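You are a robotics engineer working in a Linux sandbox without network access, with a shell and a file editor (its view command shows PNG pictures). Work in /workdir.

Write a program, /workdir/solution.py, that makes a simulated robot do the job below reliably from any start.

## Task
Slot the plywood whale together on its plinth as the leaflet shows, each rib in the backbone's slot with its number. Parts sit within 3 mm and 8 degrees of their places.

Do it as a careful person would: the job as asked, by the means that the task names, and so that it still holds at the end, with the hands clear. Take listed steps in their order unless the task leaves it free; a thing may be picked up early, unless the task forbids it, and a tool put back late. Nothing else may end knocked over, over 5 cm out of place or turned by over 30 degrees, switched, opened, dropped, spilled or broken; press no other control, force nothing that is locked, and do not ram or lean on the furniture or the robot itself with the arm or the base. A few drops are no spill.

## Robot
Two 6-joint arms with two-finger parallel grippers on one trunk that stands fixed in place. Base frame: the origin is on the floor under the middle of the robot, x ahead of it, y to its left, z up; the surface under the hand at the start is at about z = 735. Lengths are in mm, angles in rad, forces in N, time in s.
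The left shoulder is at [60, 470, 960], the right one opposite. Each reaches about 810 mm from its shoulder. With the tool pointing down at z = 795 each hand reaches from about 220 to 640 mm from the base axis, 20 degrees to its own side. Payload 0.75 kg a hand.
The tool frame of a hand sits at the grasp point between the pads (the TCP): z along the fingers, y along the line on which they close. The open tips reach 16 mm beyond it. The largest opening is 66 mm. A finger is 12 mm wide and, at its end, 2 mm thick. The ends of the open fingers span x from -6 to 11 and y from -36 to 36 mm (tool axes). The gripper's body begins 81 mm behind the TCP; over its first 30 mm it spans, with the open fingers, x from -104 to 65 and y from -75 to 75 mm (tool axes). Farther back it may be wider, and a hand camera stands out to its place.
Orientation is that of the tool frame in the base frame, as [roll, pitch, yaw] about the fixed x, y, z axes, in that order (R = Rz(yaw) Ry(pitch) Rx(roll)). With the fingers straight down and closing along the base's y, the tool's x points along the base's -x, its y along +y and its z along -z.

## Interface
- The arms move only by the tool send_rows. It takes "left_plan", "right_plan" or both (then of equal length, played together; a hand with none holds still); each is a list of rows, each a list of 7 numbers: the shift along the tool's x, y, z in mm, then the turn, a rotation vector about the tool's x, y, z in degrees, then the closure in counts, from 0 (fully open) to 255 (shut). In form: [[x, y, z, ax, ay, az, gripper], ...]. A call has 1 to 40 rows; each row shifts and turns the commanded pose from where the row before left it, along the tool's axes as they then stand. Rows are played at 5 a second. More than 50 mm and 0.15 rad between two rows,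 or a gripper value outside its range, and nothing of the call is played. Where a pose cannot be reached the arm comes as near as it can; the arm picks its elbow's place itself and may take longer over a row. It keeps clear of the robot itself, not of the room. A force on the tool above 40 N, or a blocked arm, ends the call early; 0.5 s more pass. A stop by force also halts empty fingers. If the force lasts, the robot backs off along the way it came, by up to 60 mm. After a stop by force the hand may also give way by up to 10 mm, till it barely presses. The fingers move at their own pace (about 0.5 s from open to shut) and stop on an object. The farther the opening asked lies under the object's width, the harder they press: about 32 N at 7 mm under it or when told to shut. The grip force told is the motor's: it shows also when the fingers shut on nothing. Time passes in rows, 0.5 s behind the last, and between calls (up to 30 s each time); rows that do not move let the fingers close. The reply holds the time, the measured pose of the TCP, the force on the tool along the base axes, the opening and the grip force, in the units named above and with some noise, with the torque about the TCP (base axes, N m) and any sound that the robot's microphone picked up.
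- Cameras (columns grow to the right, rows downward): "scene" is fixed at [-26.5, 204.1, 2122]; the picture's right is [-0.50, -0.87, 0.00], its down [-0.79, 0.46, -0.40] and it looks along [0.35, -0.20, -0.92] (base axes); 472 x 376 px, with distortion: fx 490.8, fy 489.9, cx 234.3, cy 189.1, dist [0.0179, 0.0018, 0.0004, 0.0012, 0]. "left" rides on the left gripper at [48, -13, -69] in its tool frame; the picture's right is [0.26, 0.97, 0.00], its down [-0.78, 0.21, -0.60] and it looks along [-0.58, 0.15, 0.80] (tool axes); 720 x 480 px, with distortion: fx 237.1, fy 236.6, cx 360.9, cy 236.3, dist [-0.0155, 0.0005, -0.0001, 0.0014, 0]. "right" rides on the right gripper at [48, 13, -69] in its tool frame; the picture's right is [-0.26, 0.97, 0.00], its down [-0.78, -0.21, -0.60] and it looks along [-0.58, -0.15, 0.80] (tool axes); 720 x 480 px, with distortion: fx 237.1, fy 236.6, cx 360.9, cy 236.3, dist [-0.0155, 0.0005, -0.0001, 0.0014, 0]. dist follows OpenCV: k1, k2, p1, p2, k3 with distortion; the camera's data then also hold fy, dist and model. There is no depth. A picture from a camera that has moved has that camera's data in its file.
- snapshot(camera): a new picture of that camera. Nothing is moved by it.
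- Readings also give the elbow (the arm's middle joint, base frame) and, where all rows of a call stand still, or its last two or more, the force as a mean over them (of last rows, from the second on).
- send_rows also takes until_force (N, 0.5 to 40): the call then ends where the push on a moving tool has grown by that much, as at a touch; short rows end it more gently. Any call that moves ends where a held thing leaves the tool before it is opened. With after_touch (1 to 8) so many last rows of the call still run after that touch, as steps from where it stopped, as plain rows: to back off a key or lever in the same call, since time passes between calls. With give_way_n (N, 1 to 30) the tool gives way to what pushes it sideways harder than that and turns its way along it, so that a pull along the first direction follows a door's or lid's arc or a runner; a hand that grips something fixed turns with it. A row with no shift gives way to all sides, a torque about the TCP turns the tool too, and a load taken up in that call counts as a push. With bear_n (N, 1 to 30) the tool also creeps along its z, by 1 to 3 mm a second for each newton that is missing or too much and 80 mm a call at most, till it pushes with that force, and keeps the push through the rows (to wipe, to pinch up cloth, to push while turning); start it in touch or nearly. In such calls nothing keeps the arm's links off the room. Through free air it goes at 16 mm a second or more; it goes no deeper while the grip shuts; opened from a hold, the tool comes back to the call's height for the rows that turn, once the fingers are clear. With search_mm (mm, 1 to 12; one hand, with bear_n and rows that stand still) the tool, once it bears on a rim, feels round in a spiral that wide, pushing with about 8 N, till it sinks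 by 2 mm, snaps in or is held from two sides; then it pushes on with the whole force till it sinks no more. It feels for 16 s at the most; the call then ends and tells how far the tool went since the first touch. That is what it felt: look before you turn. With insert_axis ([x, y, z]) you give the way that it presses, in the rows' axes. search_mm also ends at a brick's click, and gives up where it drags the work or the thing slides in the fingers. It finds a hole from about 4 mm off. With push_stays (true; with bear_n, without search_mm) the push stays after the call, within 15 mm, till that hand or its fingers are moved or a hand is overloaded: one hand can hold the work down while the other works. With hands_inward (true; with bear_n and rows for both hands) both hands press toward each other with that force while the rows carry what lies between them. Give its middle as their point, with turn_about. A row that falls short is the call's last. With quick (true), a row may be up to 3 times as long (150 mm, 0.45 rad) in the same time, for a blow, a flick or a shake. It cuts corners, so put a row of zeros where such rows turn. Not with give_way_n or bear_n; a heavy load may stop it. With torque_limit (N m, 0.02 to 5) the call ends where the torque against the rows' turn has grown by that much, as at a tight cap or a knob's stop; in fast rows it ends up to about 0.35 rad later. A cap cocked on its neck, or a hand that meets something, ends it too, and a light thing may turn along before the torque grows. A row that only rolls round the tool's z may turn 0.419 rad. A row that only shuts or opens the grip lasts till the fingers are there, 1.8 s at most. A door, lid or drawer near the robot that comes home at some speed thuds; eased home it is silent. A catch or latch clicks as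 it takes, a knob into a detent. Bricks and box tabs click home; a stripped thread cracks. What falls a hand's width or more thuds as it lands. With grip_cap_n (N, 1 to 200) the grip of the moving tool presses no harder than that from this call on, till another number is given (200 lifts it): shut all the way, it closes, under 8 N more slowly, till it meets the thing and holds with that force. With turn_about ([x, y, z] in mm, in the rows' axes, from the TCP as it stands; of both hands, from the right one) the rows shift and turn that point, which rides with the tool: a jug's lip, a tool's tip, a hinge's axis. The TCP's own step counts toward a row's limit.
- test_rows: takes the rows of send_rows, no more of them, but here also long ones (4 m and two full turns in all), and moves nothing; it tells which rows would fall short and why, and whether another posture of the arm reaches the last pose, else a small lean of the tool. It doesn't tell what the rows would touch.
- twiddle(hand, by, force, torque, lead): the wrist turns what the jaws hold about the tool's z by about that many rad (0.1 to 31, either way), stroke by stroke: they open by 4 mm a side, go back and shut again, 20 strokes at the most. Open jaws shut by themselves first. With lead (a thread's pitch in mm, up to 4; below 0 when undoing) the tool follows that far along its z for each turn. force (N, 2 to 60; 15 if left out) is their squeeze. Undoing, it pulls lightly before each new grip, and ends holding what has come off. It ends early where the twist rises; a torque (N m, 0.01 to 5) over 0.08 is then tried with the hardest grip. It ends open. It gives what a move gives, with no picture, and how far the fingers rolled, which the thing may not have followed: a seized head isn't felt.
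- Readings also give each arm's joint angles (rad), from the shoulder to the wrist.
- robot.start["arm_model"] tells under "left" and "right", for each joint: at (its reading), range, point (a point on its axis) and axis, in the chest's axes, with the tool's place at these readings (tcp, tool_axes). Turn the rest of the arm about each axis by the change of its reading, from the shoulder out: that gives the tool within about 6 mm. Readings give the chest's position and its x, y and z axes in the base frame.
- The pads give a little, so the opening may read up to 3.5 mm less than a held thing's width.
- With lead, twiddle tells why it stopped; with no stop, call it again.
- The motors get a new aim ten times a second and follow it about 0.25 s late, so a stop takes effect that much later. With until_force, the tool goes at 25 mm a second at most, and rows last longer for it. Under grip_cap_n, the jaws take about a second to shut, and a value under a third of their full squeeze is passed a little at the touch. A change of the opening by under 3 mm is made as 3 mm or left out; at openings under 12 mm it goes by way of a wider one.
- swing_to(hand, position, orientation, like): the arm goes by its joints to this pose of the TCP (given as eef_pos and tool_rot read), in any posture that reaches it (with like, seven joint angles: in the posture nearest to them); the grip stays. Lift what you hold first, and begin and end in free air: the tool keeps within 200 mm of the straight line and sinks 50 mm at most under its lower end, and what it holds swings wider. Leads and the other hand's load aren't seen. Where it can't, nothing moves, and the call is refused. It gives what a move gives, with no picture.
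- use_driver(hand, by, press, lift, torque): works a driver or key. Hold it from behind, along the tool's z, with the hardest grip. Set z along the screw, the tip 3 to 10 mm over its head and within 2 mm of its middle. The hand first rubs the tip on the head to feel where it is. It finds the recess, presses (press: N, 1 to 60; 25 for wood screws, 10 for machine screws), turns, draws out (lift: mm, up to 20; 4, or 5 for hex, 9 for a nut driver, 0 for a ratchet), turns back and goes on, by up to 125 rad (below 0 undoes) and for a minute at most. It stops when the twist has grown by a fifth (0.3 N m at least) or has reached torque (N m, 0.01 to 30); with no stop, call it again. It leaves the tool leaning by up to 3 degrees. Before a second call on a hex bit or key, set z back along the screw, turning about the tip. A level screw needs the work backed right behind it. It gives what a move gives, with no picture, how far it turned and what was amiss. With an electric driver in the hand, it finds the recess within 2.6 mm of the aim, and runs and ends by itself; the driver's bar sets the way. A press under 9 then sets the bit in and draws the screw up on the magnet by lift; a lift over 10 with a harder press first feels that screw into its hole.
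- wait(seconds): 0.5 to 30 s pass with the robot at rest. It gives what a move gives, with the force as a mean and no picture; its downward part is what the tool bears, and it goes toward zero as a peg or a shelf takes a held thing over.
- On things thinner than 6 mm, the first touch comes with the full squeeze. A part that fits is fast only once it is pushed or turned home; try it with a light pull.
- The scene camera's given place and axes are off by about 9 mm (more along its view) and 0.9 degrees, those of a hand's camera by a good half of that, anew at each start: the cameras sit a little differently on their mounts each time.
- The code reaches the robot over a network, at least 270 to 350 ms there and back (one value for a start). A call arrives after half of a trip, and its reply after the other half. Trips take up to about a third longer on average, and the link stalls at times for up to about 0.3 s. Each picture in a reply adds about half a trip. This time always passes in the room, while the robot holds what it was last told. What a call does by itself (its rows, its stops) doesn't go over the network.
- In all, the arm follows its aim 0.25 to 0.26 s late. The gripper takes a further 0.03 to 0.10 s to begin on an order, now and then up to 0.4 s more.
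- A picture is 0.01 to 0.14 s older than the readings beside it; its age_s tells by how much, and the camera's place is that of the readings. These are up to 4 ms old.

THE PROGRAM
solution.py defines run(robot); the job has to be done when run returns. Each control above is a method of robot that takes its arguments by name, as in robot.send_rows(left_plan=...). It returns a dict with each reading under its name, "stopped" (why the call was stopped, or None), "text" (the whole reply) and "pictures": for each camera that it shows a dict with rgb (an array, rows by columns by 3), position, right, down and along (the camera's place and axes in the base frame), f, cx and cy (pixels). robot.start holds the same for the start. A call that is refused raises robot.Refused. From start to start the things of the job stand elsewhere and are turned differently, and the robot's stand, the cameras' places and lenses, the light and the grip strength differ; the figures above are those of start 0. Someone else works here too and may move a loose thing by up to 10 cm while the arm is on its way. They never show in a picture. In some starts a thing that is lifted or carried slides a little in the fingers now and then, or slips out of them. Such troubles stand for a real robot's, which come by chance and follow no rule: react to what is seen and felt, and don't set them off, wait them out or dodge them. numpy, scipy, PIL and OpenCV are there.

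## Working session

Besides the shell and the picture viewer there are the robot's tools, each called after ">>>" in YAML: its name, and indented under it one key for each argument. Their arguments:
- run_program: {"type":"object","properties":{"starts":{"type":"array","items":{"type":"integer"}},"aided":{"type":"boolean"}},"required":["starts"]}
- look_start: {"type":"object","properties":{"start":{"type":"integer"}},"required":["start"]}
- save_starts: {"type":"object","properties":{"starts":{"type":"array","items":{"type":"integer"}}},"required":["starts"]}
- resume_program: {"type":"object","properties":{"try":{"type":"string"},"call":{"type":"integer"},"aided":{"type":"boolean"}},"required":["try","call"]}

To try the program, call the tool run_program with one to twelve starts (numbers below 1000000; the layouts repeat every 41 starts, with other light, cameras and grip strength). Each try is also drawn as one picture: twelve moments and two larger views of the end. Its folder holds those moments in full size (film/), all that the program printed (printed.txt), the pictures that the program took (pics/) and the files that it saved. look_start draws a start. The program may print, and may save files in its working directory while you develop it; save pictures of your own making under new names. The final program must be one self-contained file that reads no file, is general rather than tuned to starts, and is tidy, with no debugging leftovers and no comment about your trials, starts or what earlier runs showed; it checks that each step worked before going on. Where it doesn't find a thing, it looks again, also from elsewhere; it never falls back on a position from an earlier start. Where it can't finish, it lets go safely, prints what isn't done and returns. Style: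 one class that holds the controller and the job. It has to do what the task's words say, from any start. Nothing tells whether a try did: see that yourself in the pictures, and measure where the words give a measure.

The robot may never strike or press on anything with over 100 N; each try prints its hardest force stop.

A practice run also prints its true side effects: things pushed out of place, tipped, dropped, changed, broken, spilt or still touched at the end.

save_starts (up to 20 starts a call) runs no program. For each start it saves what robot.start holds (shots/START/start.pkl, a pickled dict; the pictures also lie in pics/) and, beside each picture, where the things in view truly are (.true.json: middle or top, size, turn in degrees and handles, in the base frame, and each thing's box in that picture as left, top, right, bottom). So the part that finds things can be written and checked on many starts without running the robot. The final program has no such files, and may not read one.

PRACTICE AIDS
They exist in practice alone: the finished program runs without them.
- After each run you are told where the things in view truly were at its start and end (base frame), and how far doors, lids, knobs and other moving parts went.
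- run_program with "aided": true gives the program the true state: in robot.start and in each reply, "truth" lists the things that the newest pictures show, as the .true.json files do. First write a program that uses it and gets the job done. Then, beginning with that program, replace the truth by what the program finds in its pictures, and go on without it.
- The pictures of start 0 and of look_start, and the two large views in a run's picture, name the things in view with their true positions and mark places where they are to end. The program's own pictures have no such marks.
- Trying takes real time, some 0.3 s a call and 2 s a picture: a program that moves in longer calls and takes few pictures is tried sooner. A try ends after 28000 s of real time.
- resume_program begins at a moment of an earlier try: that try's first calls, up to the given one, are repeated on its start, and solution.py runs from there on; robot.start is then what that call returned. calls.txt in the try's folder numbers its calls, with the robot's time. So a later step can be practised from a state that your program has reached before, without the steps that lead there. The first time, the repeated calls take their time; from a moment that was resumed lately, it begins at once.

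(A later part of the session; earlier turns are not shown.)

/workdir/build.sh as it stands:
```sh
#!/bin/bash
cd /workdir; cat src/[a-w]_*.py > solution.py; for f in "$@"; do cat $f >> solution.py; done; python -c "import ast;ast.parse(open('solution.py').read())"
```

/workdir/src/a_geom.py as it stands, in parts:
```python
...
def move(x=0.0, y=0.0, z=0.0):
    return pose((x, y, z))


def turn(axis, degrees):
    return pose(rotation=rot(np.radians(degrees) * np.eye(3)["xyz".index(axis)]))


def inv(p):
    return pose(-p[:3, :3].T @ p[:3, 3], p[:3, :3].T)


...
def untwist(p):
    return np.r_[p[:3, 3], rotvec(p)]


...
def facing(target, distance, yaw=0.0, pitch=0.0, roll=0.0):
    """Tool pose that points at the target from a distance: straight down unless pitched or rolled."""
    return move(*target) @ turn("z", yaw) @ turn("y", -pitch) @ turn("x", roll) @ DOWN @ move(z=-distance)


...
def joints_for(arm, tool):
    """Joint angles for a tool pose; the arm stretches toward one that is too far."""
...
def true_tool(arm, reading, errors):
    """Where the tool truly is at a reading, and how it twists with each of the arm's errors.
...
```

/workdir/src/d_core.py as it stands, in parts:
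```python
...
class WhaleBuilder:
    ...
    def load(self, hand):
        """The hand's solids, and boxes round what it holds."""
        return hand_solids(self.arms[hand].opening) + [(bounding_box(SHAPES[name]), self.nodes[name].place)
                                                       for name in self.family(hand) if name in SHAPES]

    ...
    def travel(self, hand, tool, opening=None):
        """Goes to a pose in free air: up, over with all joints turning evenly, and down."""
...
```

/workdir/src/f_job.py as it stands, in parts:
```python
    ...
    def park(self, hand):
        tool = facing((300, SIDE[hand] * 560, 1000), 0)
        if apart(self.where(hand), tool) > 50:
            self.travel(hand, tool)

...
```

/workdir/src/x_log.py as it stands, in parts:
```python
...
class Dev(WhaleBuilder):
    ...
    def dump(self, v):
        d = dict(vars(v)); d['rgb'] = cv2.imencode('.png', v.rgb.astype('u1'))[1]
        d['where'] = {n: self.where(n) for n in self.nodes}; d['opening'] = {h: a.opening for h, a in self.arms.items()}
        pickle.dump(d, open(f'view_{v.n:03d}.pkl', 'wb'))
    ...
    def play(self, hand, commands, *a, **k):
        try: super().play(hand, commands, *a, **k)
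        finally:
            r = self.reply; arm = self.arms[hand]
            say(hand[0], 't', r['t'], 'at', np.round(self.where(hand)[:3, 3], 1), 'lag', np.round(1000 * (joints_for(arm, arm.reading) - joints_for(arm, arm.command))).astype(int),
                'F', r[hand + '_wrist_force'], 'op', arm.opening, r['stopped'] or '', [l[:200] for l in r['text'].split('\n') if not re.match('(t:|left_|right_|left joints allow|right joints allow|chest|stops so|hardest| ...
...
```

```bash
cd /workdir && cat > ex_d.py <<'EOF'

def run(robot):
    b = Dev(robot); out = {}
    hand = 'right'; arm = b.arms[hand]; b.park('left')
    t0 = facing((480, -470, 900), 0, 0)
    def rec(key):
        r = b.reply; out.setdefault(key, []).append(dict(cmd=arm.command, read=arm.reading, F=r[hand + '_wrist_force'], T=r[hand + '_ft_torque'], q=r[hand + '_joint angles'], arm=Record(**vars(arm))))
    for key, step, n in (('ry', turn('y', 0.06), 40), ('rz', turn('z', 0.06), 30), ('x', move(0.15), 50), ('y', move(0, 0.15), 40), ('z', move(0, 0, 0.2), 40)):
        b.travel(hand, move(z=40) @ t0); b.play(hand, [t0], pace=10); rec(key)
        for k in range(n):
            b.play(hand, [arm.command @ step], still=3); rec(key)
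    for pace, still in ((30, 2), (3, 2), (1, 2), (30, 6)):
        for k in range(10):
            b.play(hand, [move(z=25) @ t0]); b.play(hand, [move(0.3 * k) @ t0], pace=pace, still=still); rec(f'rep{pace}_{still}')
    pickle.dump(out, open('joints.pkl', 'wb'))
EOF
./build.sh src/x_log.py ex_d.py
```

```text
(no output)
```

>>> run_program:
  starts: [8]

```text
start 8: the program ran to its end; ended at 567 s after 291 calls; force stops 0; side effects: none; picture: runs/016_start8/film.png
truly, at the start (base frame, mm): slotted plinth middle [378.0, 19.0, 745.0], turned -84.0 degrees; plywood leg middle [543.0, 434.0, 782.0], turned -89.0 degrees; plywood leg middle [553.0, -313.0, 782.0], turned -84.0 degrees; blue wave middle [273.0, 429.0, 757.0], turned -89.0 degrees; teal wave middle [338.0, -335.0, 757.0], turned -84.0 degrees; black name plate middle [284.0, -340.0, 756.0], turned -84.0 degrees; beige rib middle [328.0, 384.0, 772.0], turned -89.0 degrees; blue rib middle [382.0, 385.0, 776.0], turned -89.0 degrees; white flipper rib middle [435.0, 432.0, 779.0], turned -89.0 degrees; beige rib middle [490.0, 387.0, 780.0], turned -89.0 degrees; blue rib middle [488.0, 479.0, 779.0], turned -89.0 degrees; white rib middle [380.0, 477.0, 778.0], turned -89.0 degrees; beige rib middle [504.0, -364.0, 775.0], turned -84.0 degrees; blue rib middle [494.0, -273.0, 772.0], turned -84.0 degrees; white rib middle [440.0, -278.0, 769.0], turned -84.0 degrees; beige rib middle [396.0, -375.0, 766.0], turned -84.0 degrees
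truly, at the end (base frame, mm): slotted plinth middle [378.0, 19.0, 745.0], turned -84.0 degrees; plywood leg middle [543.0, 434.0, 782.0], turned -89.0 degrees; plywood leg middle [553.0, -313.0, 782.0], turned -84.0 degrees; blue wave middle [273.0, 429.0, 757.0], turned -89.0 degrees; teal wave middle [338.0, -335.0, 757.0], turned -84.0 degrees; black name plate middle [284.0, -340.0, 756.0], turned -84.0 degrees; beige rib middle [328.0, 384.0, 772.0], turned -89.0 degrees; blue rib middle [382.0, 385.0, 776.0], turned -89.0 degrees; white flipper rib middle [435.0, 432.0, 779.0], turned -89.0 degrees; beige rib middle [490.0, 387.0, 780.0], turned -89.0 degrees; blue rib middle [488.0, 479.0, 779.0], turned -89.0 degrees; white rib middle [380.0, 477.0, 778.0], turned -89.0 degrees; beige rib middle [504.0, -364.0, 775.0], turned -84.0 degrees; blue rib middle [494.0, -273.0, 772.0], turned -84.0 degrees; white rib middle [440.0, -278.0, 769.0], turned -84.0 degrees; beige rib middle [396.0, -375.0, 766.0], turned -84.0 degrees
```

```bash
cd /workdir && cat > ja.py <<'EOF'
from dev import *
np.set_printoptions(precision=1,suppress=True,linewidth=200,formatter={'float':lambda x:f'{x:5.1f}'})
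D=pickle.load(open(glob.glob('runs/016*/joints.pkl')[0],'rb'))
for key in sys.argv[1:]:
    L=D[key]; arm=L[0]['arm']; print(key)
    q0=joints_for(arm,L[0]['read']); c0=joints_for(arm,L[0]['cmd'])
    for r in L:
        J=true_tool(arm,r['read'],np.zeros(24))[1][:,12:18]; R=r['read'][:3,:3]
        tau=J.T@np.r_[R.T@r['F']/1000,R.T@r['T']]
        print('c',1000*(joints_for(arm,r['cmd'])-c0),'q',1000*(joints_for(arm,r['read'])-q0),'tau10',-10*tau,'err',untwist(inv(r['cmd'])@r['read'])*(1,1,1,1000,1000,1000))
EOF
python ja.py ry x
```

```text
ry
c [  0.0   0.0   0.0   0.0   0.0   0.0] q [  0.0   0.0   0.0   0.0   0.0   0.0] tau10 [ -0.2  13.6  11.8  -1.0   0.3  -0.3] err [ -2.5   2.7  -4.7  -6.6  -5.0   1.6]
c [  0.0   0.6  -1.0   0.0   1.4   0.0] q [ -0.5   0.2   2.6  -0.0  -2.8  -0.5] tau10 [  3.0  11.3  10.6   0.5   0.6  -0.1] err [ -2.2   2.9  -3.9  -6.6  -6.1   1.6]
c [  0.0   1.2  -1.9   0.0   2.8   0.0] q [  0.5   1.0   2.8  -2.2  -1.8   1.4] tau10 [  1.0  11.1  10.2  -0.3   0.7  -0.2] err [ -1.9   2.9  -3.5  -8.6  -5.1   1.6]
c [  0.0   1.9  -2.9   0.0   4.2   0.0] q [  1.2   0.8   4.2  -2.2  -3.0   2.1] tau10 [  2.3  10.1  11.1   0.0   2.4  -0.7] err [ -1.7   2.6  -3.2  -8.6  -6.1   1.6]
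c [  0.0   2.5  -3.8   0.0   5.5   0.0] q [  1.2   1.1   5.3  -2.2  -3.4   2.1] tau10 [ -0.4  12.5  12.3  -0.9   2.1  -0.1] err [ -1.4   2.6  -2.8  -8.6  -6.2   1.6]
c [  0.0   3.1  -4.8   0.0   6.9   0.0] q [  0.7   0.6   6.4  -2.2  -4.0   2.7] tau10 [  2.5   5.3   4.0   0.7   0.5  -0.0] err [ -1.2   2.8  -2.7  -8.6  -7.2   0.6]
c [  0.0   3.7  -5.8   0.0   8.3   0.0] q [  0.9   1.8   5.3  -2.2  -2.1   2.9] tau10 [  0.4   7.1   5.6  -0.2   0.5   0.0] err [ -1.1   2.7  -2.5  -8.6  -6.3   0.6]
c [  0.0   4.4  -6.7   0.0   9.7   0.0] q [  0.9   1.9   6.2  -2.2  -0.1   4.1] tau10 [ -2.4  -1.4 -11.5  -1.1  -6.1  -0.0] err [ -0.4   2.7  -2.2  -8.6  -4.3  -0.6]
c [  0.0   5.0  -7.7   0.0  11.1   0.0] q [  1.2   2.0   6.4  -2.2  -0.4   4.3] tau10 [  3.0   0.9  -8.2   1.1  -4.6  -0.0] err [ -0.4   2.6  -2.1  -8.6  -5.4  -0.6]
c [  0.0   5.6  -8.7   0.0  12.5   0.0] q [  1.2   2.0   6.4  -2.2  -0.4   4.3] tau10 [ -2.3   0.3  -8.1  -1.1  -5.5  -0.1] err [ -0.4   2.6  -2.1  -8.6  -6.4  -0.6]
c [  0.0   6.2  -9.6   0.0  13.9   0.0] q [  1.4   2.3   6.7  -2.2  -1.0   4.5] tau10 [ -0.6   1.5  -6.5  -0.2  -5.1  -0.2] err [ -0.4   2.5  -1.9  -8.6  -7.5  -0.6]
c [  0.0   6.9 -10.6   0.0  15.2   0.0] q [  1.4   2.4   6.9  -2.2  -1.3   2.4] tau10 [ -1.5   3.6  -2.9  -0.8  -3.6  -0.1] err [ -0.4   2.5  -1.8  -8.6  -8.5   1.6]
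c [  0.0   7.5 -11.5   0.0  16.6   0.0] q [  2.1   4.8   5.5  -2.2   1.8   3.1] tau10 [  4.5   3.5 -12.2   1.9  -8.2  -0.2] err [ -0.1   2.2  -1.2  -8.6  -5.6   1.6]
c [  0.0   8.1 -12.5   0.0  18.0   0.0] q [  2.1   5.1   5.0  -2.2   1.9   3.1] tau10 [ -0.8   0.7 -12.7  -0.4  -7.7   0.1] err [ -0.2   2.2  -1.2  -8.6  -6.6   1.6]
c [  0.0   8.7 -13.5   0.0  19.4   0.0] q [  2.4   6.7   2.9  -2.2   4.4   3.3] tau10 [ -0.8   1.9  -9.0  -0.1  -5.6  -0.0] err [ -0.3   2.1  -1.1  -8.6  -5.7   1.6]
c [  0.0   9.4 -14.4   0.0  20.8   0.0] q [  2.4   6.7   2.9  -2.2   4.4   3.3] tau10 [  0.1  -0.5  -9.6   0.2  -5.3  -0.0] err [ -0.3   2.1  -1.1  -8.6  -6.7   1.6]
c [  0.0  10.0 -15.4   0.0  22.2   0.0] q [  2.4   6.8   3.0  -2.2   4.2   3.3] tau10 [  0.9  -0.9  -8.6   0.5  -4.3  -0.0] err [ -0.3   2.1  -1.0  -8.6  -7.8   1.6]
c [  0.0  10.6 -16.4   0.0  23.5   0.0] q [  2.6   7.9   1.8  -2.2   9.3   2.5] tau10 [ -2.0  -2.5 -19.5  -1.0 -10.8  -0.0] err [  0.4   2.0  -0.9  -8.6  -3.8   2.6]
c [  0.0  11.2 -17.3   0.0  24.9   0.0] q [  2.6   8.0   1.2  -2.2   9.8   2.5] tau10 [  0.2  -0.1 -16.8   0.2 -10.6   0.3] err [  0.3   2.0  -1.0  -8.6  -4.9   2.6]
c [  0.0  11.9 -18.3   0.0  26.3   0.0] q [  2.4   8.2   1.4  -2.2  11.5   2.2] tau10 [  2.2  -8.3 -24.4   1.1 -11.6  -0.0] err [  0.7   2.1  -0.9  -8.6  -3.9   2.6]
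c [  0.0  12.5 -19.3   0.0  27.7   0.0] q [  2.4   8.8   0.5  -2.2  11.8   2.2] tau10 [ -0.9  -5.5 -17.8  -0.8  -9.6  -0.3] err [  0.5   2.1  -0.9  -8.6  -5.0   2.6]
c [  0.0  13.1 -20.2   0.0  29.1   0.0] q [  2.4   9.4  -0.5  -2.2  12.1   2.2] tau10 [  1.2  -1.7 -13.7   0.5  -8.7   0.2] err [  0.3   2.1  -0.9  -8.6  -6.0   2.6]
c [  0.0  13.8 -21.2   0.0  30.5   0.0] q [  3.1  13.6  -4.5  -2.2  18.8   3.9] tau10 [  3.0  -5.7 -18.6   1.4  -8.7  -0.0] err [  0.6   1.8  -0.2  -8.6  -0.0   1.6]
c [  0.0  14.4 -22.1   0.0  31.8   0.0] q [  3.1  14.1  -5.5  -2.2  19.5   3.8] tau10 [ -0.1  -5.6 -17.6   0.0  -8.4   0.2] err [  0.4   1.8  -0.3  -8.6  -1.1   1.6]
c [  0.0  15.0 -23.1   0.0  33.2   0.0] q [  3.3  14.4  -6.0  -2.2  19.6   4.1] tau10 [  1.5  -2.8  -7.6   0.6  -3.6  -0.2] err [  0.3   1.7  -0.3  -8.6  -2.1   1.6]
c [  0.0  15.7 -24.1   0.0  34.6   0.0] q [  3.3  14.4  -6.0  -2.2  19.6   4.1] tau10 [ -2.8   1.2  -3.5  -1.3  -2.3  -0.1] err [  0.3   1.7  -0.3  -8.6  -3.2   1.6]
c [  0.0  16.3 -25.0   0.0  36.0   0.0] q [  3.6  15.0  -6.9  -2.2  20.0   4.3] tau10 [  1.0  -2.4 -16.2   0.4  -9.0  -0.1] err [  0.1   1.6  -0.3  -8.6  -4.2   1.6]
c [  0.0  16.9 -26.0   0.0  37.4   0.0] q [  3.6  13.2  -4.2  -2.2  17.0   4.3] tau10 [  5.4  -0.5 -12.7   2.1  -7.6  -0.3] err [  0.3   1.6  -0.3  -8.6  -7.3   1.6]
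c [  0.0  17.6 -27.0   0.0  38.7   0.0] q [  3.3  17.6 -10.4  -2.2  27.9   4.0] tau10 [  3.5  -4.2 -25.9   1.6 -14.3  -0.0] err [  0.7   1.7  -0.2  -8.6   0.7   1.6]
c [  0.0  18.2 -27.9   0.0  40.1   0.0] q [  3.6  18.3 -12.0  -2.1  28.7   4.2] tau10 [ -2.0  -2.0 -16.6  -0.6  -9.7   0.4] err [  0.4   1.6  -0.3  -8.6  -0.4   1.6]
c [  0.0  18.8 -28.9   0.0  41.5   0.0] q [  3.8  18.2 -12.1  -2.1  29.0   4.5] tau10 [ -1.3  -2.4  -9.7  -0.4  -4.2   0.1] err [  0.4   1.5  -0.4  -8.6  -1.4   1.6]
c [  0.0  19.5 -29.9   0.0  42.9   0.0] q [  3.8  18.3 -12.8  -2.1  29.4   4.5] tau10 [  1.7  -0.8 -14.5   0.8  -9.1   0.1] err [  0.3   1.5  -0.5  -8.6  -2.5   1.6]
c [  0.0  20.1 -30.8   0.0  44.3   0.0] q [  3.6  19.1 -13.5  -2.1  29.5   4.2] tau10 [  2.3  -3.3 -14.3   0.6  -7.8  -0.1] err [  0.1   1.6  -0.4  -8.6  -3.5   1.6]
c [  0.0  20.7 -31.8   0.0  45.6   0.0] q [  3.6  19.2 -14.2  -2.1  29.9   4.2] tau10 [ -2.4  -0.1 -11.4  -0.9  -7.1   0.4] err [  0.0   1.6  -0.5  -8.6  -4.6   1.6]
c [  0.0  21.4 -32.8   0.0  47.0   0.0] q [  3.6  19.2 -14.2  -2.1  29.9   4.2] tau10 [ -1.9   2.2  -2.9  -0.6  -1.2   0.2] err [  0.0   1.6  -0.5  -8.6  -5.6   1.6]
c [  0.0  22.0 -33.7   0.0  48.4   0.0] q [  4.3  19.0 -17.6  -2.1  41.6   4.8] tau10 [ -1.3  -4.2 -24.5  -0.3 -13.6   0.1] err [  1.3   1.3  -1.6  -8.7   1.3   1.6]
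c [  0.0  22.6 -34.7   0.0  49.8   0.0] q [  4.3  19.0 -18.4  -2.1  41.4   4.8] tau10 [ -0.0  -2.5 -22.2  -0.5 -13.4  -0.3] err [  1.0   1.3  -1.8  -8.7  -0.7   1.6]
c [  0.0  23.3 -35.7   0.0  51.2   0.0] q [  4.1  19.9 -19.8  -2.1  41.9   4.6] tau10 [  1.3  -0.6 -16.4   0.8 -10.1  -0.0] err [  0.7   1.4  -1.8  -8.7  -1.8   1.6]
c [  0.0  23.9 -36.6   0.0  52.5   0.0] q [  4.1  20.4 -20.9  -2.1  42.5   4.6] tau10 [  1.8  -5.4 -18.9   0.9  -9.5  -0.0] err [  0.5   1.4  -1.9  -8.7  -2.8   1.6]
c [  0.0  24.5 -37.6   0.0  53.9   0.0] q [  4.1  20.9 -22.0  -2.1  43.2   4.5] tau10 [ -1.2  -1.3 -12.2  -0.4  -6.8  -0.0] err [  0.3   1.4  -2.0  -8.7  -3.8   1.6]
c [  0.0  25.2 -38.6   0.0  55.3   0.0] q [  4.1  21.2 -22.5  -2.1  43.3   4.5] tau10 [  0.5  -0.2 -13.1  -0.4  -8.8  -0.4] err [  0.2   1.4  -2.0  -8.7  -4.9   1.6]
x
c [  0.0   0.0   0.0   0.0   0.0   0.0] q [  0.0   0.0   0.0   0.0   0.0   0.0] tau10 [ -3.6  11.4  10.4  -2.2   1.0  -0.2] err [ -2.4   0.7  -4.7  -7.6 -11.0  -1.6]
c [  0.0  -0.4   0.7   0.0  -0.2   0.0] q [  0.0  -0.4   2.0  -0.0  -1.7   0.0] tau10 [  1.8  10.5   8.0   0.1  -0.4  -0.1] err [ -2.2   0.7  -4.3  -7.6 -11.0  -1.6]
c [  0.0  -0.9   1.4   0.0  -0.5   0.0] q [ -0.2   0.6   3.1   0.0  -1.7  -0.2] tau10 [ -2.9  12.6   8.5  -1.4  -1.5  -0.1] err [ -2.0   0.8  -3.6  -7.6  -9.0  -1.6]
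c [  0.0  -1.3   2.1   0.0  -0.7   0.0] q [ -0.7   1.9   2.2   1.1  -0.1  -1.2] tau10 [  3.0   8.2   2.5   0.9  -3.1   0.0] err [ -2.0   0.8  -3.3  -6.6  -7.0  -1.6]
c [  0.0  -1.8   2.8   0.0  -1.0   0.0] q [ -0.7   1.8   3.7   1.1  -1.6  -1.2] tau10 [ -0.3   7.4   4.5  -0.7  -1.7  -0.1] err [ -2.0   0.8  -2.9  -6.6  -7.0  -1.6]
c [  0.0  -2.2   3.4   0.0  -1.2   0.0] q [ -0.7   2.0   4.7   1.1  -2.6  -1.2] tau10 [  0.3   2.7  -0.8  -0.6  -2.9  -0.3] err [ -2.0   0.8  -2.6  -6.6  -7.0  -1.6]
c [  0.0  -2.7   4.1   0.0  -1.5   0.0] q [ -1.0   2.2   7.3   1.1  -5.4  -1.4] tau10 [  1.0  10.1  15.1   0.6   4.5   0.2] err [ -1.9   0.9  -1.8  -6.6  -7.0  -1.6]
c [  0.0  -3.1   4.8   0.0  -1.7   0.0] q [ -1.0   3.0   7.4   1.1  -4.5  -1.4] tau10 [  2.9   5.5  10.4   1.1   3.3   0.0] err [ -1.7   0.9  -1.4  -6.6  -5.0  -1.6]
c [  0.0  -3.6   5.5   0.0  -1.9   0.0] q [ -0.5   2.3   9.0   1.1  -5.2  -0.9] tau10 [  1.2   4.5   6.7   0.1   0.9   0.1] err [ -1.6   0.7  -1.3  -6.6  -5.0  -1.6]
c [  0.0  -4.0   6.2   0.0  -2.2   0.0] q [ -0.5   1.9  10.2   1.1  -6.1  -0.9] tau10 [  1.8   5.7   7.5   0.4   1.5  -0.1] err [ -1.5   0.7  -1.1  -6.6  -5.0  -1.6]
c [  0.0  -4.4   6.9   0.0  -2.4   0.0] q [ -0.5   3.1   9.1   1.1  -4.2  -0.9] tau10 [  1.2   1.0   2.3  -0.1   0.3   0.1] err [ -1.6   0.7  -0.9  -6.6  -3.0  -1.6]
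c [  0.0  -4.9   7.6   0.0  -2.7   0.0] q [ -0.5   2.9   9.7   1.1  -4.7  -0.9] tau10 [ -1.4   3.5  -1.2  -1.2  -3.1  -0.3] err [ -1.6   0.7  -0.8  -6.6  -3.0  -1.6]
c [  0.0  -5.3   8.2   0.0  -2.9   0.0] q [ -1.2   3.2  10.8   1.1  -6.0  -1.6] tau10 [  1.9   1.2   2.3   0.9   1.1   0.2] err [ -1.7   1.0  -0.4  -6.6  -3.0  -1.6]
c [  0.0  -5.8   8.9   0.0  -3.1   0.0] q [ -1.2   3.0  11.4   1.1  -6.5  -1.6] tau10 [ -1.3   7.3   9.8  -0.4   3.8   0.4] err [ -1.7   1.0  -0.3  -6.6  -3.0  -1.6]
c [  0.0  -6.2   9.6   0.0  -3.4   0.0] q [ -1.2   2.9  12.0   1.1  -6.9  -1.6] tau10 [  0.1  -1.7  -4.4  -0.3  -2.1  -0.1] err [ -1.8   1.0  -0.2  -6.6  -3.0  -1.6]
c [  0.0  -6.7  10.3   0.0  -3.6   0.0] q [ -1.2   3.5  11.1   1.1  -5.6  -1.6] tau10 [  1.9   2.5  -1.7   0.5  -2.1  -0.2] err [ -1.9   1.0  -0.2  -6.6  -2.0  -1.6]
c [  0.0  -7.1  11.0   0.0  -3.9   0.0] q [ -1.2   3.5  11.1   1.1  -5.6  -1.6] tau10 [  0.7   1.7  -5.0   0.0  -4.2  -0.3] err [ -2.1   1.0  -0.2  -6.6  -2.0  -1.6]
c [  0.0  -7.6  11.7   0.0  -4.1   0.0] q [ -1.2   3.3  11.7   1.1  -6.1  -1.6] tau10 [  4.9   4.8  10.2   1.8   4.2   0.1] err [ -2.1   1.0  -0.1  -6.6  -2.0  -1.6]
c [  0.0  -8.0  12.3   0.0  -4.4   0.0] q [ -1.0   3.3  12.5   1.1  -6.8  -1.4] tau10 [  2.9   0.8   5.7   1.1   3.0   0.0] err [ -2.2   0.9   0.1  -6.6  -2.0  -1.6]
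c [  0.0  -8.4  13.0   0.0  -4.6   0.0] q [ -0.5   3.2  12.3   1.1  -6.5  -2.9] tau10 [  0.4   4.2   6.7   0.1   2.1   0.0] err [ -2.3   0.7   0.0  -6.6  -2.0   0.4]
c [  0.0  -8.9  13.7   0.0  -4.8   0.0] q [ -0.5   3.0  12.9   1.1  -7.0  -2.9] tau10 [  3.8   2.4   4.6   1.9   1.8   0.4] err [ -2.4   0.7   0.1  -6.6  -2.0   0.4]
c [  0.0  -9.3  14.4   0.0  -5.1   0.0] q [ -0.5   2.8  13.6   1.1  -7.4  -2.9] tau10 [ -0.7   1.4   2.1  -0.5   0.4   0.3] err [ -2.4   0.7   0.2  -6.6  -2.0   0.4]
c [  0.0  -9.8  15.1   0.0  -5.3   0.0] q [ -0.5   3.9  12.3   1.1  -5.2  -2.9] tau10 [ -1.7  -0.3   2.0  -1.1   1.2   0.0] err [ -2.5   0.7   0.3  -6.6  -0.0   0.4]
c [  0.0 -10.2  15.8   0.0  -5.5   0.0] q [  0.5   3.6  12.8  -1.1  -5.4  -1.0] tau10 [  0.5   3.4   5.1  -0.3   1.2  -0.1] err [ -2.5   0.7   0.3  -8.6  -0.0   0.4]
c [  0.0 -10.7  16.4   0.0  -5.8   0.0] q [  0.5   3.7  13.0  -1.1  -5.7  -1.0] tau10 [  3.2   1.7   3.5   1.1   1.3  -0.3] err [ -2.7   0.7   0.4  -8.6  -0.0   0.4]
c [  0.0 -11.1  17.1   0.0  -6.0   0.0] q [  0.5   3.4  13.4  -1.1  -5.8  -1.0] tau10 [ -1.7  -2.7   3.7  -0.9   4.4  -0.0] err [ -2.7   0.7   0.4  -8.6  -0.0   0.4]
c [  0.0 -11.5  17.8   0.0  -6.3   0.0] q [ -0.2   3.4  14.9  -1.1  -7.3  -1.7] tau10 [  2.4  -2.1   0.5   1.0   1.0   0.1] err [ -2.7   1.0   0.8  -8.6  -0.0   0.4]
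c [  0.0 -12.0  18.5   0.0  -6.5   0.0] q [ -0.2   3.2  15.5  -1.1  -7.8  -1.7] tau10 [ -1.8   4.9  10.3  -0.9   5.3   0.1] err [ -2.7   1.0   0.9  -8.6  -0.0   0.4]
c [  0.0 -12.4  19.2   0.0  -6.7   0.0] q [ -0.2   2.9  16.0  -1.1  -8.0  -1.7] tau10 [  2.5   0.5   6.0   1.0   4.4  -0.0] err [ -2.8   1.0   0.9  -8.6  -0.0   0.4]
c [  0.0 -12.9  19.9   0.0  -7.0   0.0] q [ -0.2   2.5  17.1  -1.1  -8.6  -1.7] tau10 [  2.0   6.7  15.7   0.9   6.9   0.1] err [ -2.7   1.0   1.0  -8.6  -0.0   0.4]
c [  0.0 -13.3  20.5   0.0  -7.2   0.0] q [ -0.0   2.7  16.5  -1.1  -6.1  -0.5] tau10 [  0.2   3.1  11.8   0.2   5.9   0.2] err [ -2.6   0.9   0.9  -8.6   2.0  -0.6]
c [  0.0 -13.8  21.2   0.0  -7.5   0.0] q [ -0.0   2.5  17.1  -1.1  -6.6  -0.5] tau10 [  0.5  -0.7   9.0  -0.2   5.7  -0.1] err [ -2.6   0.9   1.0  -8.6   2.0  -0.6]
c [  0.0 -14.2  21.9   0.0  -7.7   0.0] q [ -0.0   2.1  18.1  -1.1  -7.2  -0.5] tau10 [  0.3   3.1  14.7  -0.2   7.4  -0.3] err [ -2.6   0.9   1.1  -8.6   2.0  -0.6]
c [  0.0 -14.6  22.6   0.0  -7.9   0.0] q [ -0.0   1.6  19.2  -1.1  -7.8   0.5] tau10 [  0.7   0.7  16.6  -0.1   9.6  -0.3] err [ -2.5   0.9   1.2  -8.6   2.0  -1.6]
c [  0.0 -15.1  23.3   0.0  -8.2   0.0] q [ -0.2   1.5  19.8  -1.1  -8.2   0.3] tau10 [  2.4   6.3  13.8   0.9   5.4   0.1] err [ -2.6   1.0   1.3  -8.6   2.0  -1.6]
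c [  0.0 -15.5  23.9   0.0  -8.4   0.0] q [ -0.2   1.3  20.4  -1.1  -8.7   0.3] tau10 [  2.0   0.7  15.7   0.7   9.8   0.0] err [ -2.6   1.0   1.4  -8.6   2.0  -1.6]
c [  0.0 -16.0  24.6   0.0  -8.6   0.0] q [ -0.2   1.1  21.0  -1.1  -9.1   0.3] tau10 [  1.3  -4.1   1.7   0.2   3.0  -0.1] err [ -2.7   1.0   1.5  -8.6   2.0  -1.6]
c [  0.0 -16.4  25.3   0.0  -8.9   0.0] q [ -0.2   0.7  21.3  -1.1  -9.0   0.3] tau10 [ -3.0   1.3   4.0  -0.5   2.0   0.5] err [ -2.7   1.0   1.4  -8.6   2.0  -1.6]
c [  0.0 -16.9  26.0   0.0  -9.1   0.0] q [ -0.2   0.7  21.3  -1.1  -9.0   0.3] tau10 [ -2.7  -0.2   2.8  -1.9   2.0  -0.6] err [ -2.9   1.0   1.4  -8.6   2.0  -1.6]
c [  0.0 -17.3  26.6   0.0  -9.3   0.0] q [ -0.2   0.7  21.3  -1.1  -9.0   0.3] tau10 [  2.2  -1.8   0.5   0.9   1.1   0.3] err [ -3.0   1.0   1.4  -8.6   2.0  -1.6]
c [  0.0 -17.7  27.3   0.0  -9.6   0.0] q [ -0.2   0.8  21.5  -1.1  -9.3   0.3] tau10 [ -3.4   3.6  14.6  -1.1   6.9   0.4] err [ -3.2   1.0   1.5  -8.6   2.0  -1.6]
c [  0.0 -18.2  28.0   0.0  -9.8   0.0] q [ -0.2   0.4  22.5  -1.1  -9.9   0.3] tau10 [ -0.0   5.5  14.8  -0.1   6.2   0.0] err [ -3.1   1.0   1.6  -8.6   2.0  -1.6]
c [  0.0 -18.6  28.7   0.0 -10.1   0.0] q [ -0.2  -0.3  24.0  -1.1 -10.7   0.3] tau10 [  1.3   2.9  11.9   0.8   5.5   0.3] err [ -3.0   1.0   1.7  -8.6   2.0  -1.6]
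c [  0.0 -19.1  29.4   0.0 -10.3   0.0] q [ -0.2  -0.5  24.6  -1.1 -11.1   0.3] tau10 [ -2.8  -1.5   1.6  -1.5   1.8  -0.5] err [ -3.0   1.0   1.8  -8.6   2.0  -1.6]
c [  0.0 -19.5  30.0   0.0 -10.5   0.0] q [ -0.5  -0.8  25.1  -1.1 -11.3   0.1] tau10 [  0.1   5.5  12.2   0.1   4.5  -0.1] err [ -3.1   1.1   1.8  -8.6   2.0  -1.6]
c [  0.0 -20.0  30.7   0.0 -10.8   0.0] q [ -0.5  -0.6  25.3  -1.1 -11.6   0.1] tau10 [ -2.1   6.4  18.7  -0.7   8.3   0.0] err [ -3.2   1.1   1.9  -8.6   2.0  -1.6]
c [  0.0 -20.4  31.4   0.0 -11.0   0.0] q [ -0.7  -1.0  26.5  -1.1 -12.5  -0.1] tau10 [  0.3   3.6  14.1   0.3   6.6   0.1] err [ -3.2   1.2   2.1  -8.6   2.0  -1.6]
c [  0.0 -20.8  32.1   0.0 -11.2   0.0] q [ -0.7  -1.1  27.1  -1.1 -13.0  -0.1] tau10 [ -1.1   1.2   5.9  -0.5   3.3  -0.2] err [ -3.2   1.2   2.2  -8.6   2.0  -1.6]
c [  0.0 -21.3  32.7   0.0 -11.5   0.0] q [ -1.0  -1.0  26.5  -1.1 -12.5  -0.4] tau10 [  0.9   1.3   6.0   0.2   3.4  -0.1] err [ -3.5   1.3   2.1  -8.6   2.0  -1.6]
c [  0.0 -21.7  33.4   0.0 -11.7   0.0] q [ -1.2  -1.1  26.3  -1.1 -12.2  -0.6] tau10 [  2.0   0.8   3.7   0.8   2.3   0.1] err [ -3.6   1.4   2.0  -8.6   2.0  -1.6]
c [  0.0 -22.2  34.1   0.0 -11.9   0.0] q [ -1.2  -1.4  26.8  -1.1 -12.4  -0.6] tau10 [  3.0  -2.0   4.6   1.7   4.1   0.3] err [ -3.7   1.4   2.0  -8.6   2.0  -1.6]
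```

```bash
cd /workdir && cat > ja.py <<'EOF'
from dev import *
np.set_printoptions(precision=1,suppress=True,linewidth=200,formatter={'float':lambda x:f'{x:4.1f}'})
D=pickle.load(open(glob.glob('runs/016*/joints.pkl')[0],'rb'))
def seq(key,cols):
    L=D[key]; arm=L[0]['arm']; print(key)
    C=np.array([joints_for(arm,r['cmd']) for r in L]); Q=np.delete(np.array([r['q'] for r in L]),2,1)
    for j in cols:
        print(' J%d cmd total %.0f'%(j+1,1000*(C[-1,j]-C[0,j])),' '.join('%d'%round(1000*x) for x in Q[:,j]-Q[0,j]))
    print(' Fx',' '.join('%d'%round(r['F'][0]) for r in L)); print(' Fy',' '.join('%d'%round(r['F'][1]) for r in L)); print(' Fz',' '.join('%d'%round(r['F'][2]) for r in L))
    for k in range(3): print(' T',' '.join('%d'%round(100*r['T'][k]) for r in L))
seq('ry',[1,2,4]); seq('rz',[5]); seq('y',[0,3,5]); seq('z',[1,2,4])
for key in D:
    if 'rep' in key:
        E=np.array([untwist(inv(r['cmd'])@r['read'])*(1,1,1,1000,1000,1000) for r in D[key]]); print(key,'mean',E.mean(0),'sd',E.std(0),'x',E[:,0],'ry',E[:,4])
EOF
python ja.py
```

```text
ry
 J2 cmd total 25 0 0 0 2 2 2 2 2 2 3 3 3 5 5 7 7 7 7 9 9 9 9 14 14 14 14 14 14 17 17 17 17 19 19 19 19 19 21 21 21 21
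 J3 cmd total -39 0 2 2 3 3 5 5 5 5 5 5 5 3 3 3 3 2 2 0 0 -2 -2 -4 -5 -5 -5 -5 -7 -12 -12 -12 -14 -14 -16 -16 -19 -21 -21 -23 -23 -23
 J5 cmd total 55 0 -3 -3 -3 -3 -3 -3 0 0 0 0 0 2 4 4 4 4 9 9 12 12 12 18 18 18 18 18 18 28 28 28 30 30 30 30 42 42 42 42 42 44
 Fx 1 1 1 2 2 0 0 -4 -3 -3 -3 -2 -5 -5 -4 -3 -3 -6 -6 -7 -5 -4 -6 -5 -2 -2 -5 -4 -8 -6 -3 -5 -4 -4 -2 -8 -7 -6 -6 -4 -5
 Fy 0 1 0 0 0 1 0 -1 1 -1 0 0 1 0 0 0 0 0 0 0 0 0 1 0 0 -1 0 1 1 0 0 0 0 0 0 0 0 0 0 0 0
 Fz 4 3 3 2 3 1 2 0 0 0 1 1 1 0 0 0 0 0 0 -2 -1 0 -1 -1 0 0 0 0 0 0 -1 0 0 0 0 0 0 0 -1 0 0
 T -8 -9 -7 -5 -8 -4 -4 0 -2 0 3 -1 2 -1 3 2 2 -1 -1 3 -1 -1 2 0 2 0 1 1 2 0 2 1 -3 -1 1 3 -1 3 2 2 -2
 T 23 22 19 10 11 -1 3 -17 -20 -3 -1 0 -24 -19 -20 -15 -17 -22 -14 -21 -4 -1 -22 -17 -6 -9 -16 -14 -25 -13 -20 -9 -10 -11 -24 -21 -14 -15 -16 -16 -4
 T 3 1 2 7 1 0 0 0 0 1 2 1 2 -1 0 0 0 0 -3 0 3 -2 0 -2 2 1 1 3 0 -4 -1 -1 1 -4 -2 -1 3 0 0 0 4
rz
 J6 cmd total -31 0 0 0 0 0 -2 -2 -2 3 3 5 5 6 6 6 6 8 12 12 12 12 12 12 13 13 15 15 19 22 22 22
 Fx 1 1 1 0 -2 -3 -3 -3 3 4 3 2 1 0 1 -1 0 -1 0 0 1 1 0 0 0 4 4 2 0 0 -2
 Fy 0 0 0 1 1 1 1 1 0 0 0 0 0 0 0 0 0 0 0 0 -1 0 0 1 1 0 1 0 0 0 0
 Fz 3 3 2 3 1 1 1 0 2 2 1 1 1 0 1 1 2 0 0 0 2 1 1 0 0 1 2 0 0 1 0
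 T -5 -8 -8 -7 -8 -1 -4 -4 0 0 0 -3 0 -1 -2 1 1 -1 -2 0 1 3 0 -6 -1 -1 0 -5 -2 -2 1
 T 18 17 8 12 3 5 4 4 21 18 5 3 18 21 21 21 19 6 8 4 4 19 15 8 7 18 18 2 -7 -5 -5
 T 4 0 -1 0 1 0 -1 -2 -1 0 -1 1 4 2 1 2 3 4 0 -1 0 2 2 3 0 -1 0 2 0 3 4
y
 J1 cmd total -14 0 0 0 0 0 0 0 0 0 0 0 0 0 0 0 0 2 2 3 3 3 3 3 3 3 3 3 3 3 3 3 5 5 5 5 5 5 5 5 7 7
 J4 cmd total 0 0 0 0 0 0 0 0 0 0 0 0 0 0 0 0 0 0 0 0 0 0 0 0 0 0 0 0 0 0 0 0 0 0 0 0 0 0 0 0 0 0
 J6 cmd total -14 0 0 0 0 0 0 0 0 0 0 0 0 0 0 0 0 2 2 4 4 4 4 4 4 4 4 4 4 4 4 4 5 5 5 5 5 5 5 5 7 9
 Fx 2 0 -1 -1 0 -2 -2 -2 -2 -2 -2 -2 -2 1 -2 -2 -1 -2 3 3 -1 0 -1 0 -4 -3 -2 -4 -3 -1 -1 1 3 2 4 1 1 -2 -3 -3 -1
 Fy 0 0 -1 0 0 0 0 0 1 0 0 0 0 -1 0 0 -1 0 -1 0 0 0 0 0 0 0 0 -1 -1 -1 0 0 -1 -1 0 0 0 -1 0 0 0
 Fz 3 2 2 1 3 2 0 0 0 1 1 1 1 1 0 0 -1 0 2 2 0 1 1 1 0 1 1 -1 0 1 0 0 1 0 0 1 1 0 -1 0 -2
 T 1 0 -2 2 -1 0 0 -2 -1 3 1 -3 -1 0 1 3 2 3 0 -4 -2 0 2 -2 -3 -5 0 -2 0 3 -1 1 1 -2 -1 0 -1 1 -1 -1 0
 T 19 18 12 18 15 14 -11 8 6 9 4 4 3 8 -14 -12 -8 -9 20 15 0 -6 -14 1 -3 -2 2 -6 -10 -1 0 -5 -5 -3 6 18 14 -9 -8 -16 -22
 T 1 0 2 -2 2 1 3 2 -1 0 0 3 -4 5 0 0 3 -1 -1 -1 1 -5 3 -1 1 -2 -3 0 -1 -3 1 0 -2 1 1 -1 2 -1 4 -6 -3
z
 J2 cmd total 11 0 2 2 2 2 2 2 2 4 6 6 6 6 6 6 6 7 7 7 9 9 9 9 9 9 11 11 11 11 11 11 11 13 13 13 13 13 13 13 13 14
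 J3 cmd total 12 0 0 5 7 7 7 8 8 8 7 7 8 8 8 8 8 8 10 10 10 10 10 10 10 10 12 12 12 12 12 14 14 15 15 15 15 15 15 17 17 15
 J5 cmd total -23 0 0 -2 -2 -2 -2 -2 -2 -3 -3 -3 -3 -3 -5 -5 -9 -9 -9 -10 -10 -10 -10 -10 -12 -12 -12 -12 -12 -14 -15 -15 -15 -17 -17 -17 -17 -17 -17 -17 -17 -17
 Fx 2 1 3 0 1 0 1 0 -4 -4 -1 -2 -1 -1 -1 0 -1 0 -2 -2 -2 1 -1 -2 0 0 0 -1 -1 3 2 2 1 1 0 0 -1 -2 1 -3 -3
 Fy 0 0 0 0 0 1 0 1 0 1 -1 0 0 -1 0 -1 -1 1 0 0 -1 0 0 1 0 1 1 0 0 0 0 0 0 0 0 0 0 0 1 0 -1
 Fz 4 3 3 2 1 2 1 1 0 1 2 1 1 2 2 2 2 2 2 2 2 2 2 2 2 1 1 2 2 3 2 2 1 1 1 1 2 1 1 2 1
 T -2 2 3 -2 -1 -3 2 0 -1 0 3 0 2 1 1 0 -5 1 0 -3 -4 1 3 -1 -2 0 -1 1 -1 1 0 -2 0 0 4 -2 3 2 -1 0 1
 T 23 15 17 8 11 10 14 17 7 4 26 5 24 21 20 26 18 15 20 18 9 19 19 12 15 23 20 17 16 25 18 18 15 17 6 10 8 9 16 7 9
 T 1 -3 -1 2 0 -3 -3 1 -1 -2 1 -2 -1 1 0 -1 1 -2 1 -1 -3 6 -3 1 0 -1 0 0 -4 -1 4 0 2 0 2 0 -1 2 3 1 0
rep30_2 mean [-4.9 -0.3 -4.3 -8.6 -11.3 -2.0] sd [ 0.9  0.7  0.9  0.0  0.9  0.8] x [-4.9 -6.0 -4.6 -5.3 -5.8 -5.0 -6.0 -3.2 -3.9 -4.7] ry [-12.0 -12.0 -12.0 -12.0 -10.0 -10.0 -11.0 -12.0 -12.0 -10.0]
rep3_2 mean [-4.7 -0.3 -3.7 -8.6 -11.9 -2.2] sd [ 0.6  0.2  0.5  0.0  0.7  0.9] x [-5.9 -4.4 -4.7 -5.4 -4.7 -5.1 -4.8 -3.8 -4.4 -3.9] ry [-13.0 -12.0 -10.0 -12.0 -12.0 -12.0 -12.0 -12.0 -12.0 -12.0]
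rep1_2 mean [-3.4 -0.5  2.2 -8.6 -10.2 -2.2] sd [ 1.0  0.2  3.2  0.0  1.2  0.9] x [-4.2 -4.7 -3.4 -3.2 -1.4 -2.0 -3.3 -3.7 -3.9 -4.1] ry [-10.0 -12.0 -11.0 -12.0 -9.0 -10.0 -9.0 -11.0 -9.0 -9.0]
rep30_6 mean [-3.2  0.3  7.0 -8.6 -10.2 -2.0] sd [ 0.8  0.6  0.8  0.0  0.7  0.8] x [-4.3 -4.1 -3.2 -1.6 -2.0 -2.9 -3.9 -3.8 -3.1 -2.9] ry [-10.0 -11.0 -10.0 -12.0 -10.0 -9.0 -10.0 -10.0 -10.0 -10.0]
```

```bash
cd /workdir && tail -84 runs/016_start8/log.txt | cut -c1-110 | awk 'NR%2==0' | tail -28; tail -50 runs/016_start8/log.txt | head -14 | cut -c1-160
```

```text
r t 415.8 at [ 485.3 -470.1  903.9] lag [  4   3 -19 -10   6  12] F [0.2, -0.2, 3.5] op 65.9  
r t 420.4 at [ 486.3 -470.4  904.6] lag [  5   3 -21 -10   6  11] F [1.2, -0.3, 3.9] op 65.9  
r t 425.1 at [ 485.9 -470.5  903.8] lag [  5   2 -17 -10   3  11] F [1.5, -0.2, 3.4] op 65.9  
r t 429.8 at [ 486.6 -470.3  903.1] lag [  5   4 -17 -10   1  10] F [1.4, 0.4, 4.1] op 65.9  
r t 434.3 at [ 486.6 -470.3  903.2] lag [  5   3 -16 -10   1  10] F [1.3, -0.3, 3.4] op 65.9  
r t 439.1 at [ 485.9 -470.4  903.8] lag [  5  -1 -12 -10   1  11] F [1.4, -0.7, 2.6] op 65.9  
r t 443.8 at [ 486.8 -470.6  902.9] lag [  5   2 -14 -10   0  13] F [1.1, 0.1, 3.0] op 65.9  
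r t 448.4 at [ 486.6 -470.3  903.7] lag [  5   0 -13 -10   1  12] F [0.1, -0.5, 3.9] op 65.9  
r t 456.2 at [ 484.2 -470.2  902.7] lag [  5   3 -14 -10   2  12] F [2.2, 0.2, 3.2] op 65.9  
r t 464.2 at [ 485.  -470.4  902.3] lag [  5   4 -14 -10  -2  11] F [0.7, 0.6, 3.3] op 65.9  
r t 472.1 at [ 484.  -470.4  900. ] lag [  5   4  -6 -10  -9  11] F [1.1, -0.2, 2.5] op 65.9  
r t 480.3 at [ 484.1 -470.7  900. ] lag [  6   2  -4 -10 -11  14] F [1.8, 0.0, 4.1] op 65.9  
r t 488.2 at [ 482.6 -470.7  897.8] lag [  6   2   5 -10 -16  12] F [1.9, 0.6, 2.8] op 65.9  
r t 496.3 at [ 483.5 -470.6  896.6] lag [  6   5   5 -10 -20  11] F [1.8, -0.4, 4.0] op 65.9  
r t 504.3 at [ 485.1 -470.7  896.3] lag [  6  10  -1 -10 -17  12] F [0.8, -0.3, 3.0] op 65.9  
r t 512.3 at [ 485.8 -470.5  895.8] lag [  5  10  -1 -10 -21  11] F [1.4, 0.6, 2.7] op 65.9  
r t 520.3 at [ 486.3 -470.4  893.4] lag [  5  16   0 -10 -25  11] F [1.0, 0.0, 2.7] op 65.9  
r t 528.4 at [ 486.8 -470.8  893.2] lag [  6  16  -1 -10 -25  14] F [0.8, -0.2, 2.9] op 65.9  
r t 532.1 at [ 484.3 -470.7  892.1] lag [  6  18   1 -10 -29  12] F [1.0, -0.3, 3.1] op 65.9  
r t 535.9 at [ 484.4 -469.3  894. ] lag [  2  14   0 -10 -25   8] F [1.0, 0.1, 3.6] op 65.9  
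r t 539.7 at [ 483.8 -469.3  891.7] lag [  2  15   7 -10 -32   8] F [1.4, 0.4, 3.7] op 65.9  
r t 543.5 at [ 482.5 -469.4  892.2] lag [  3   9  15 -10 -36   9] F [1.5, -0.6, 2.6] op 65.9  
r t 547.3 at [ 483.2 -469.3  894. ] lag [  2   9   9 -10 -27   8] F [-0.2, -0.5, 3.2] op 65.9  
r t 551.1 at [ 484.4 -469.2  893.5] lag [  2  12   5 -10 -26   8] F [1.0, 0.4, 3.1] op 65.9  
r t 555.0 at [ 485.7 -469.2  893.7] lag [  2  15   1 -10 -25   8] F [1.2, 0.1, 2.9] op 65.9  
r t 558.8 at [ 485.9 -469.7  893.8] lag [  3  14   1 -10 -25  11] F [2.2, 0.8, 3.2] op 65.9  
r t 562.8 at [ 485.5 -470.2  892.3] lag [  5  14   6 -10 -30  12] F [0.6, 0.0, 3.2] op 65.9  
r t 566.5 at [ 485.6 -470.8  892.8] lag [  6  13   7 -10 -29  12] F [0.9, 0.2, 2.3] op 65.9  
r t 426.6 at [ 479.4 -470.3  913.5] lag [ 5 26  2 -9 -5 12] F [0.6, 0.3, -5.0] op 65.9  
r t 429.8 at [ 486.6 -470.3  903.1] lag [  5   4 -17 -10   1  10] F [1.4, 0.4, 4.1] op 65.9  
r t 431.3 at [ 479.8 -470.4  913.4] lag [ 5 28  0 -9 -5 10] F [0.0, 0.0, -3.7] op 65.9  
r t 434.3 at [ 486.6 -470.3  903.2] lag [  5   3 -16 -10   1  10] F [1.3, -0.3, 3.4] op 65.9  
r t 435.9 at [ 479.3 -470.4  913.4] lag [ 5 26  2 -9 -5 10] F [-0.1, -0.3, -5.2] op 65.9  
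r t 439.1 at [ 485.9 -470.4  903.8] lag [  5  -1 -12 -10   1  11] F [1.4, -0.7, 2.6] op 65.9  
r t 440.6 at [ 478.5 -470.4  913.7] lag [ 5 23  5 -9 -6 10] F [-1.3, 0.7, -5.3] op 65.9  
r t 443.8 at [ 486.8 -470.6  902.9] lag [  5   2 -14 -10   0  13] F [1.1, 0.1, 3.0] op 65.9  
r t 445.3 at [ 479.6 -469.7  911.3] lag [  3  30   4  -9 -11   8] F [0.9, -0.2, -4.2] op 65.9  
r t 448.4 at [ 486.6 -470.3  903.7] lag [  5   0 -13 -10   1  12] F [0.1, -0.5, 3.9] op 65.9  
r t 449.9 at [ 479.3 -470.1  913.1] lag [ 4 27  2 -9 -5 11] F [0.2, 0.2, -4.7] op 65.9  
r t 456.2 at [ 484.2 -470.2  902.7] lag [  5   3 -14 -10   2  12] F [2.2, 0.2, 3.2] op 65.9  
r t 457.7 at [ 479.6 -470.4  913.3] lag [ 5 28  0 -9 -4 12] F [0.1, -0.7, -4.8] op 65.9  
r t 464.2 at [ 485.  -470.4  902.3] lag [  5   4 -14 -10  -2  11] F [0.7, 0.6, 3.3] op 65.9  
```

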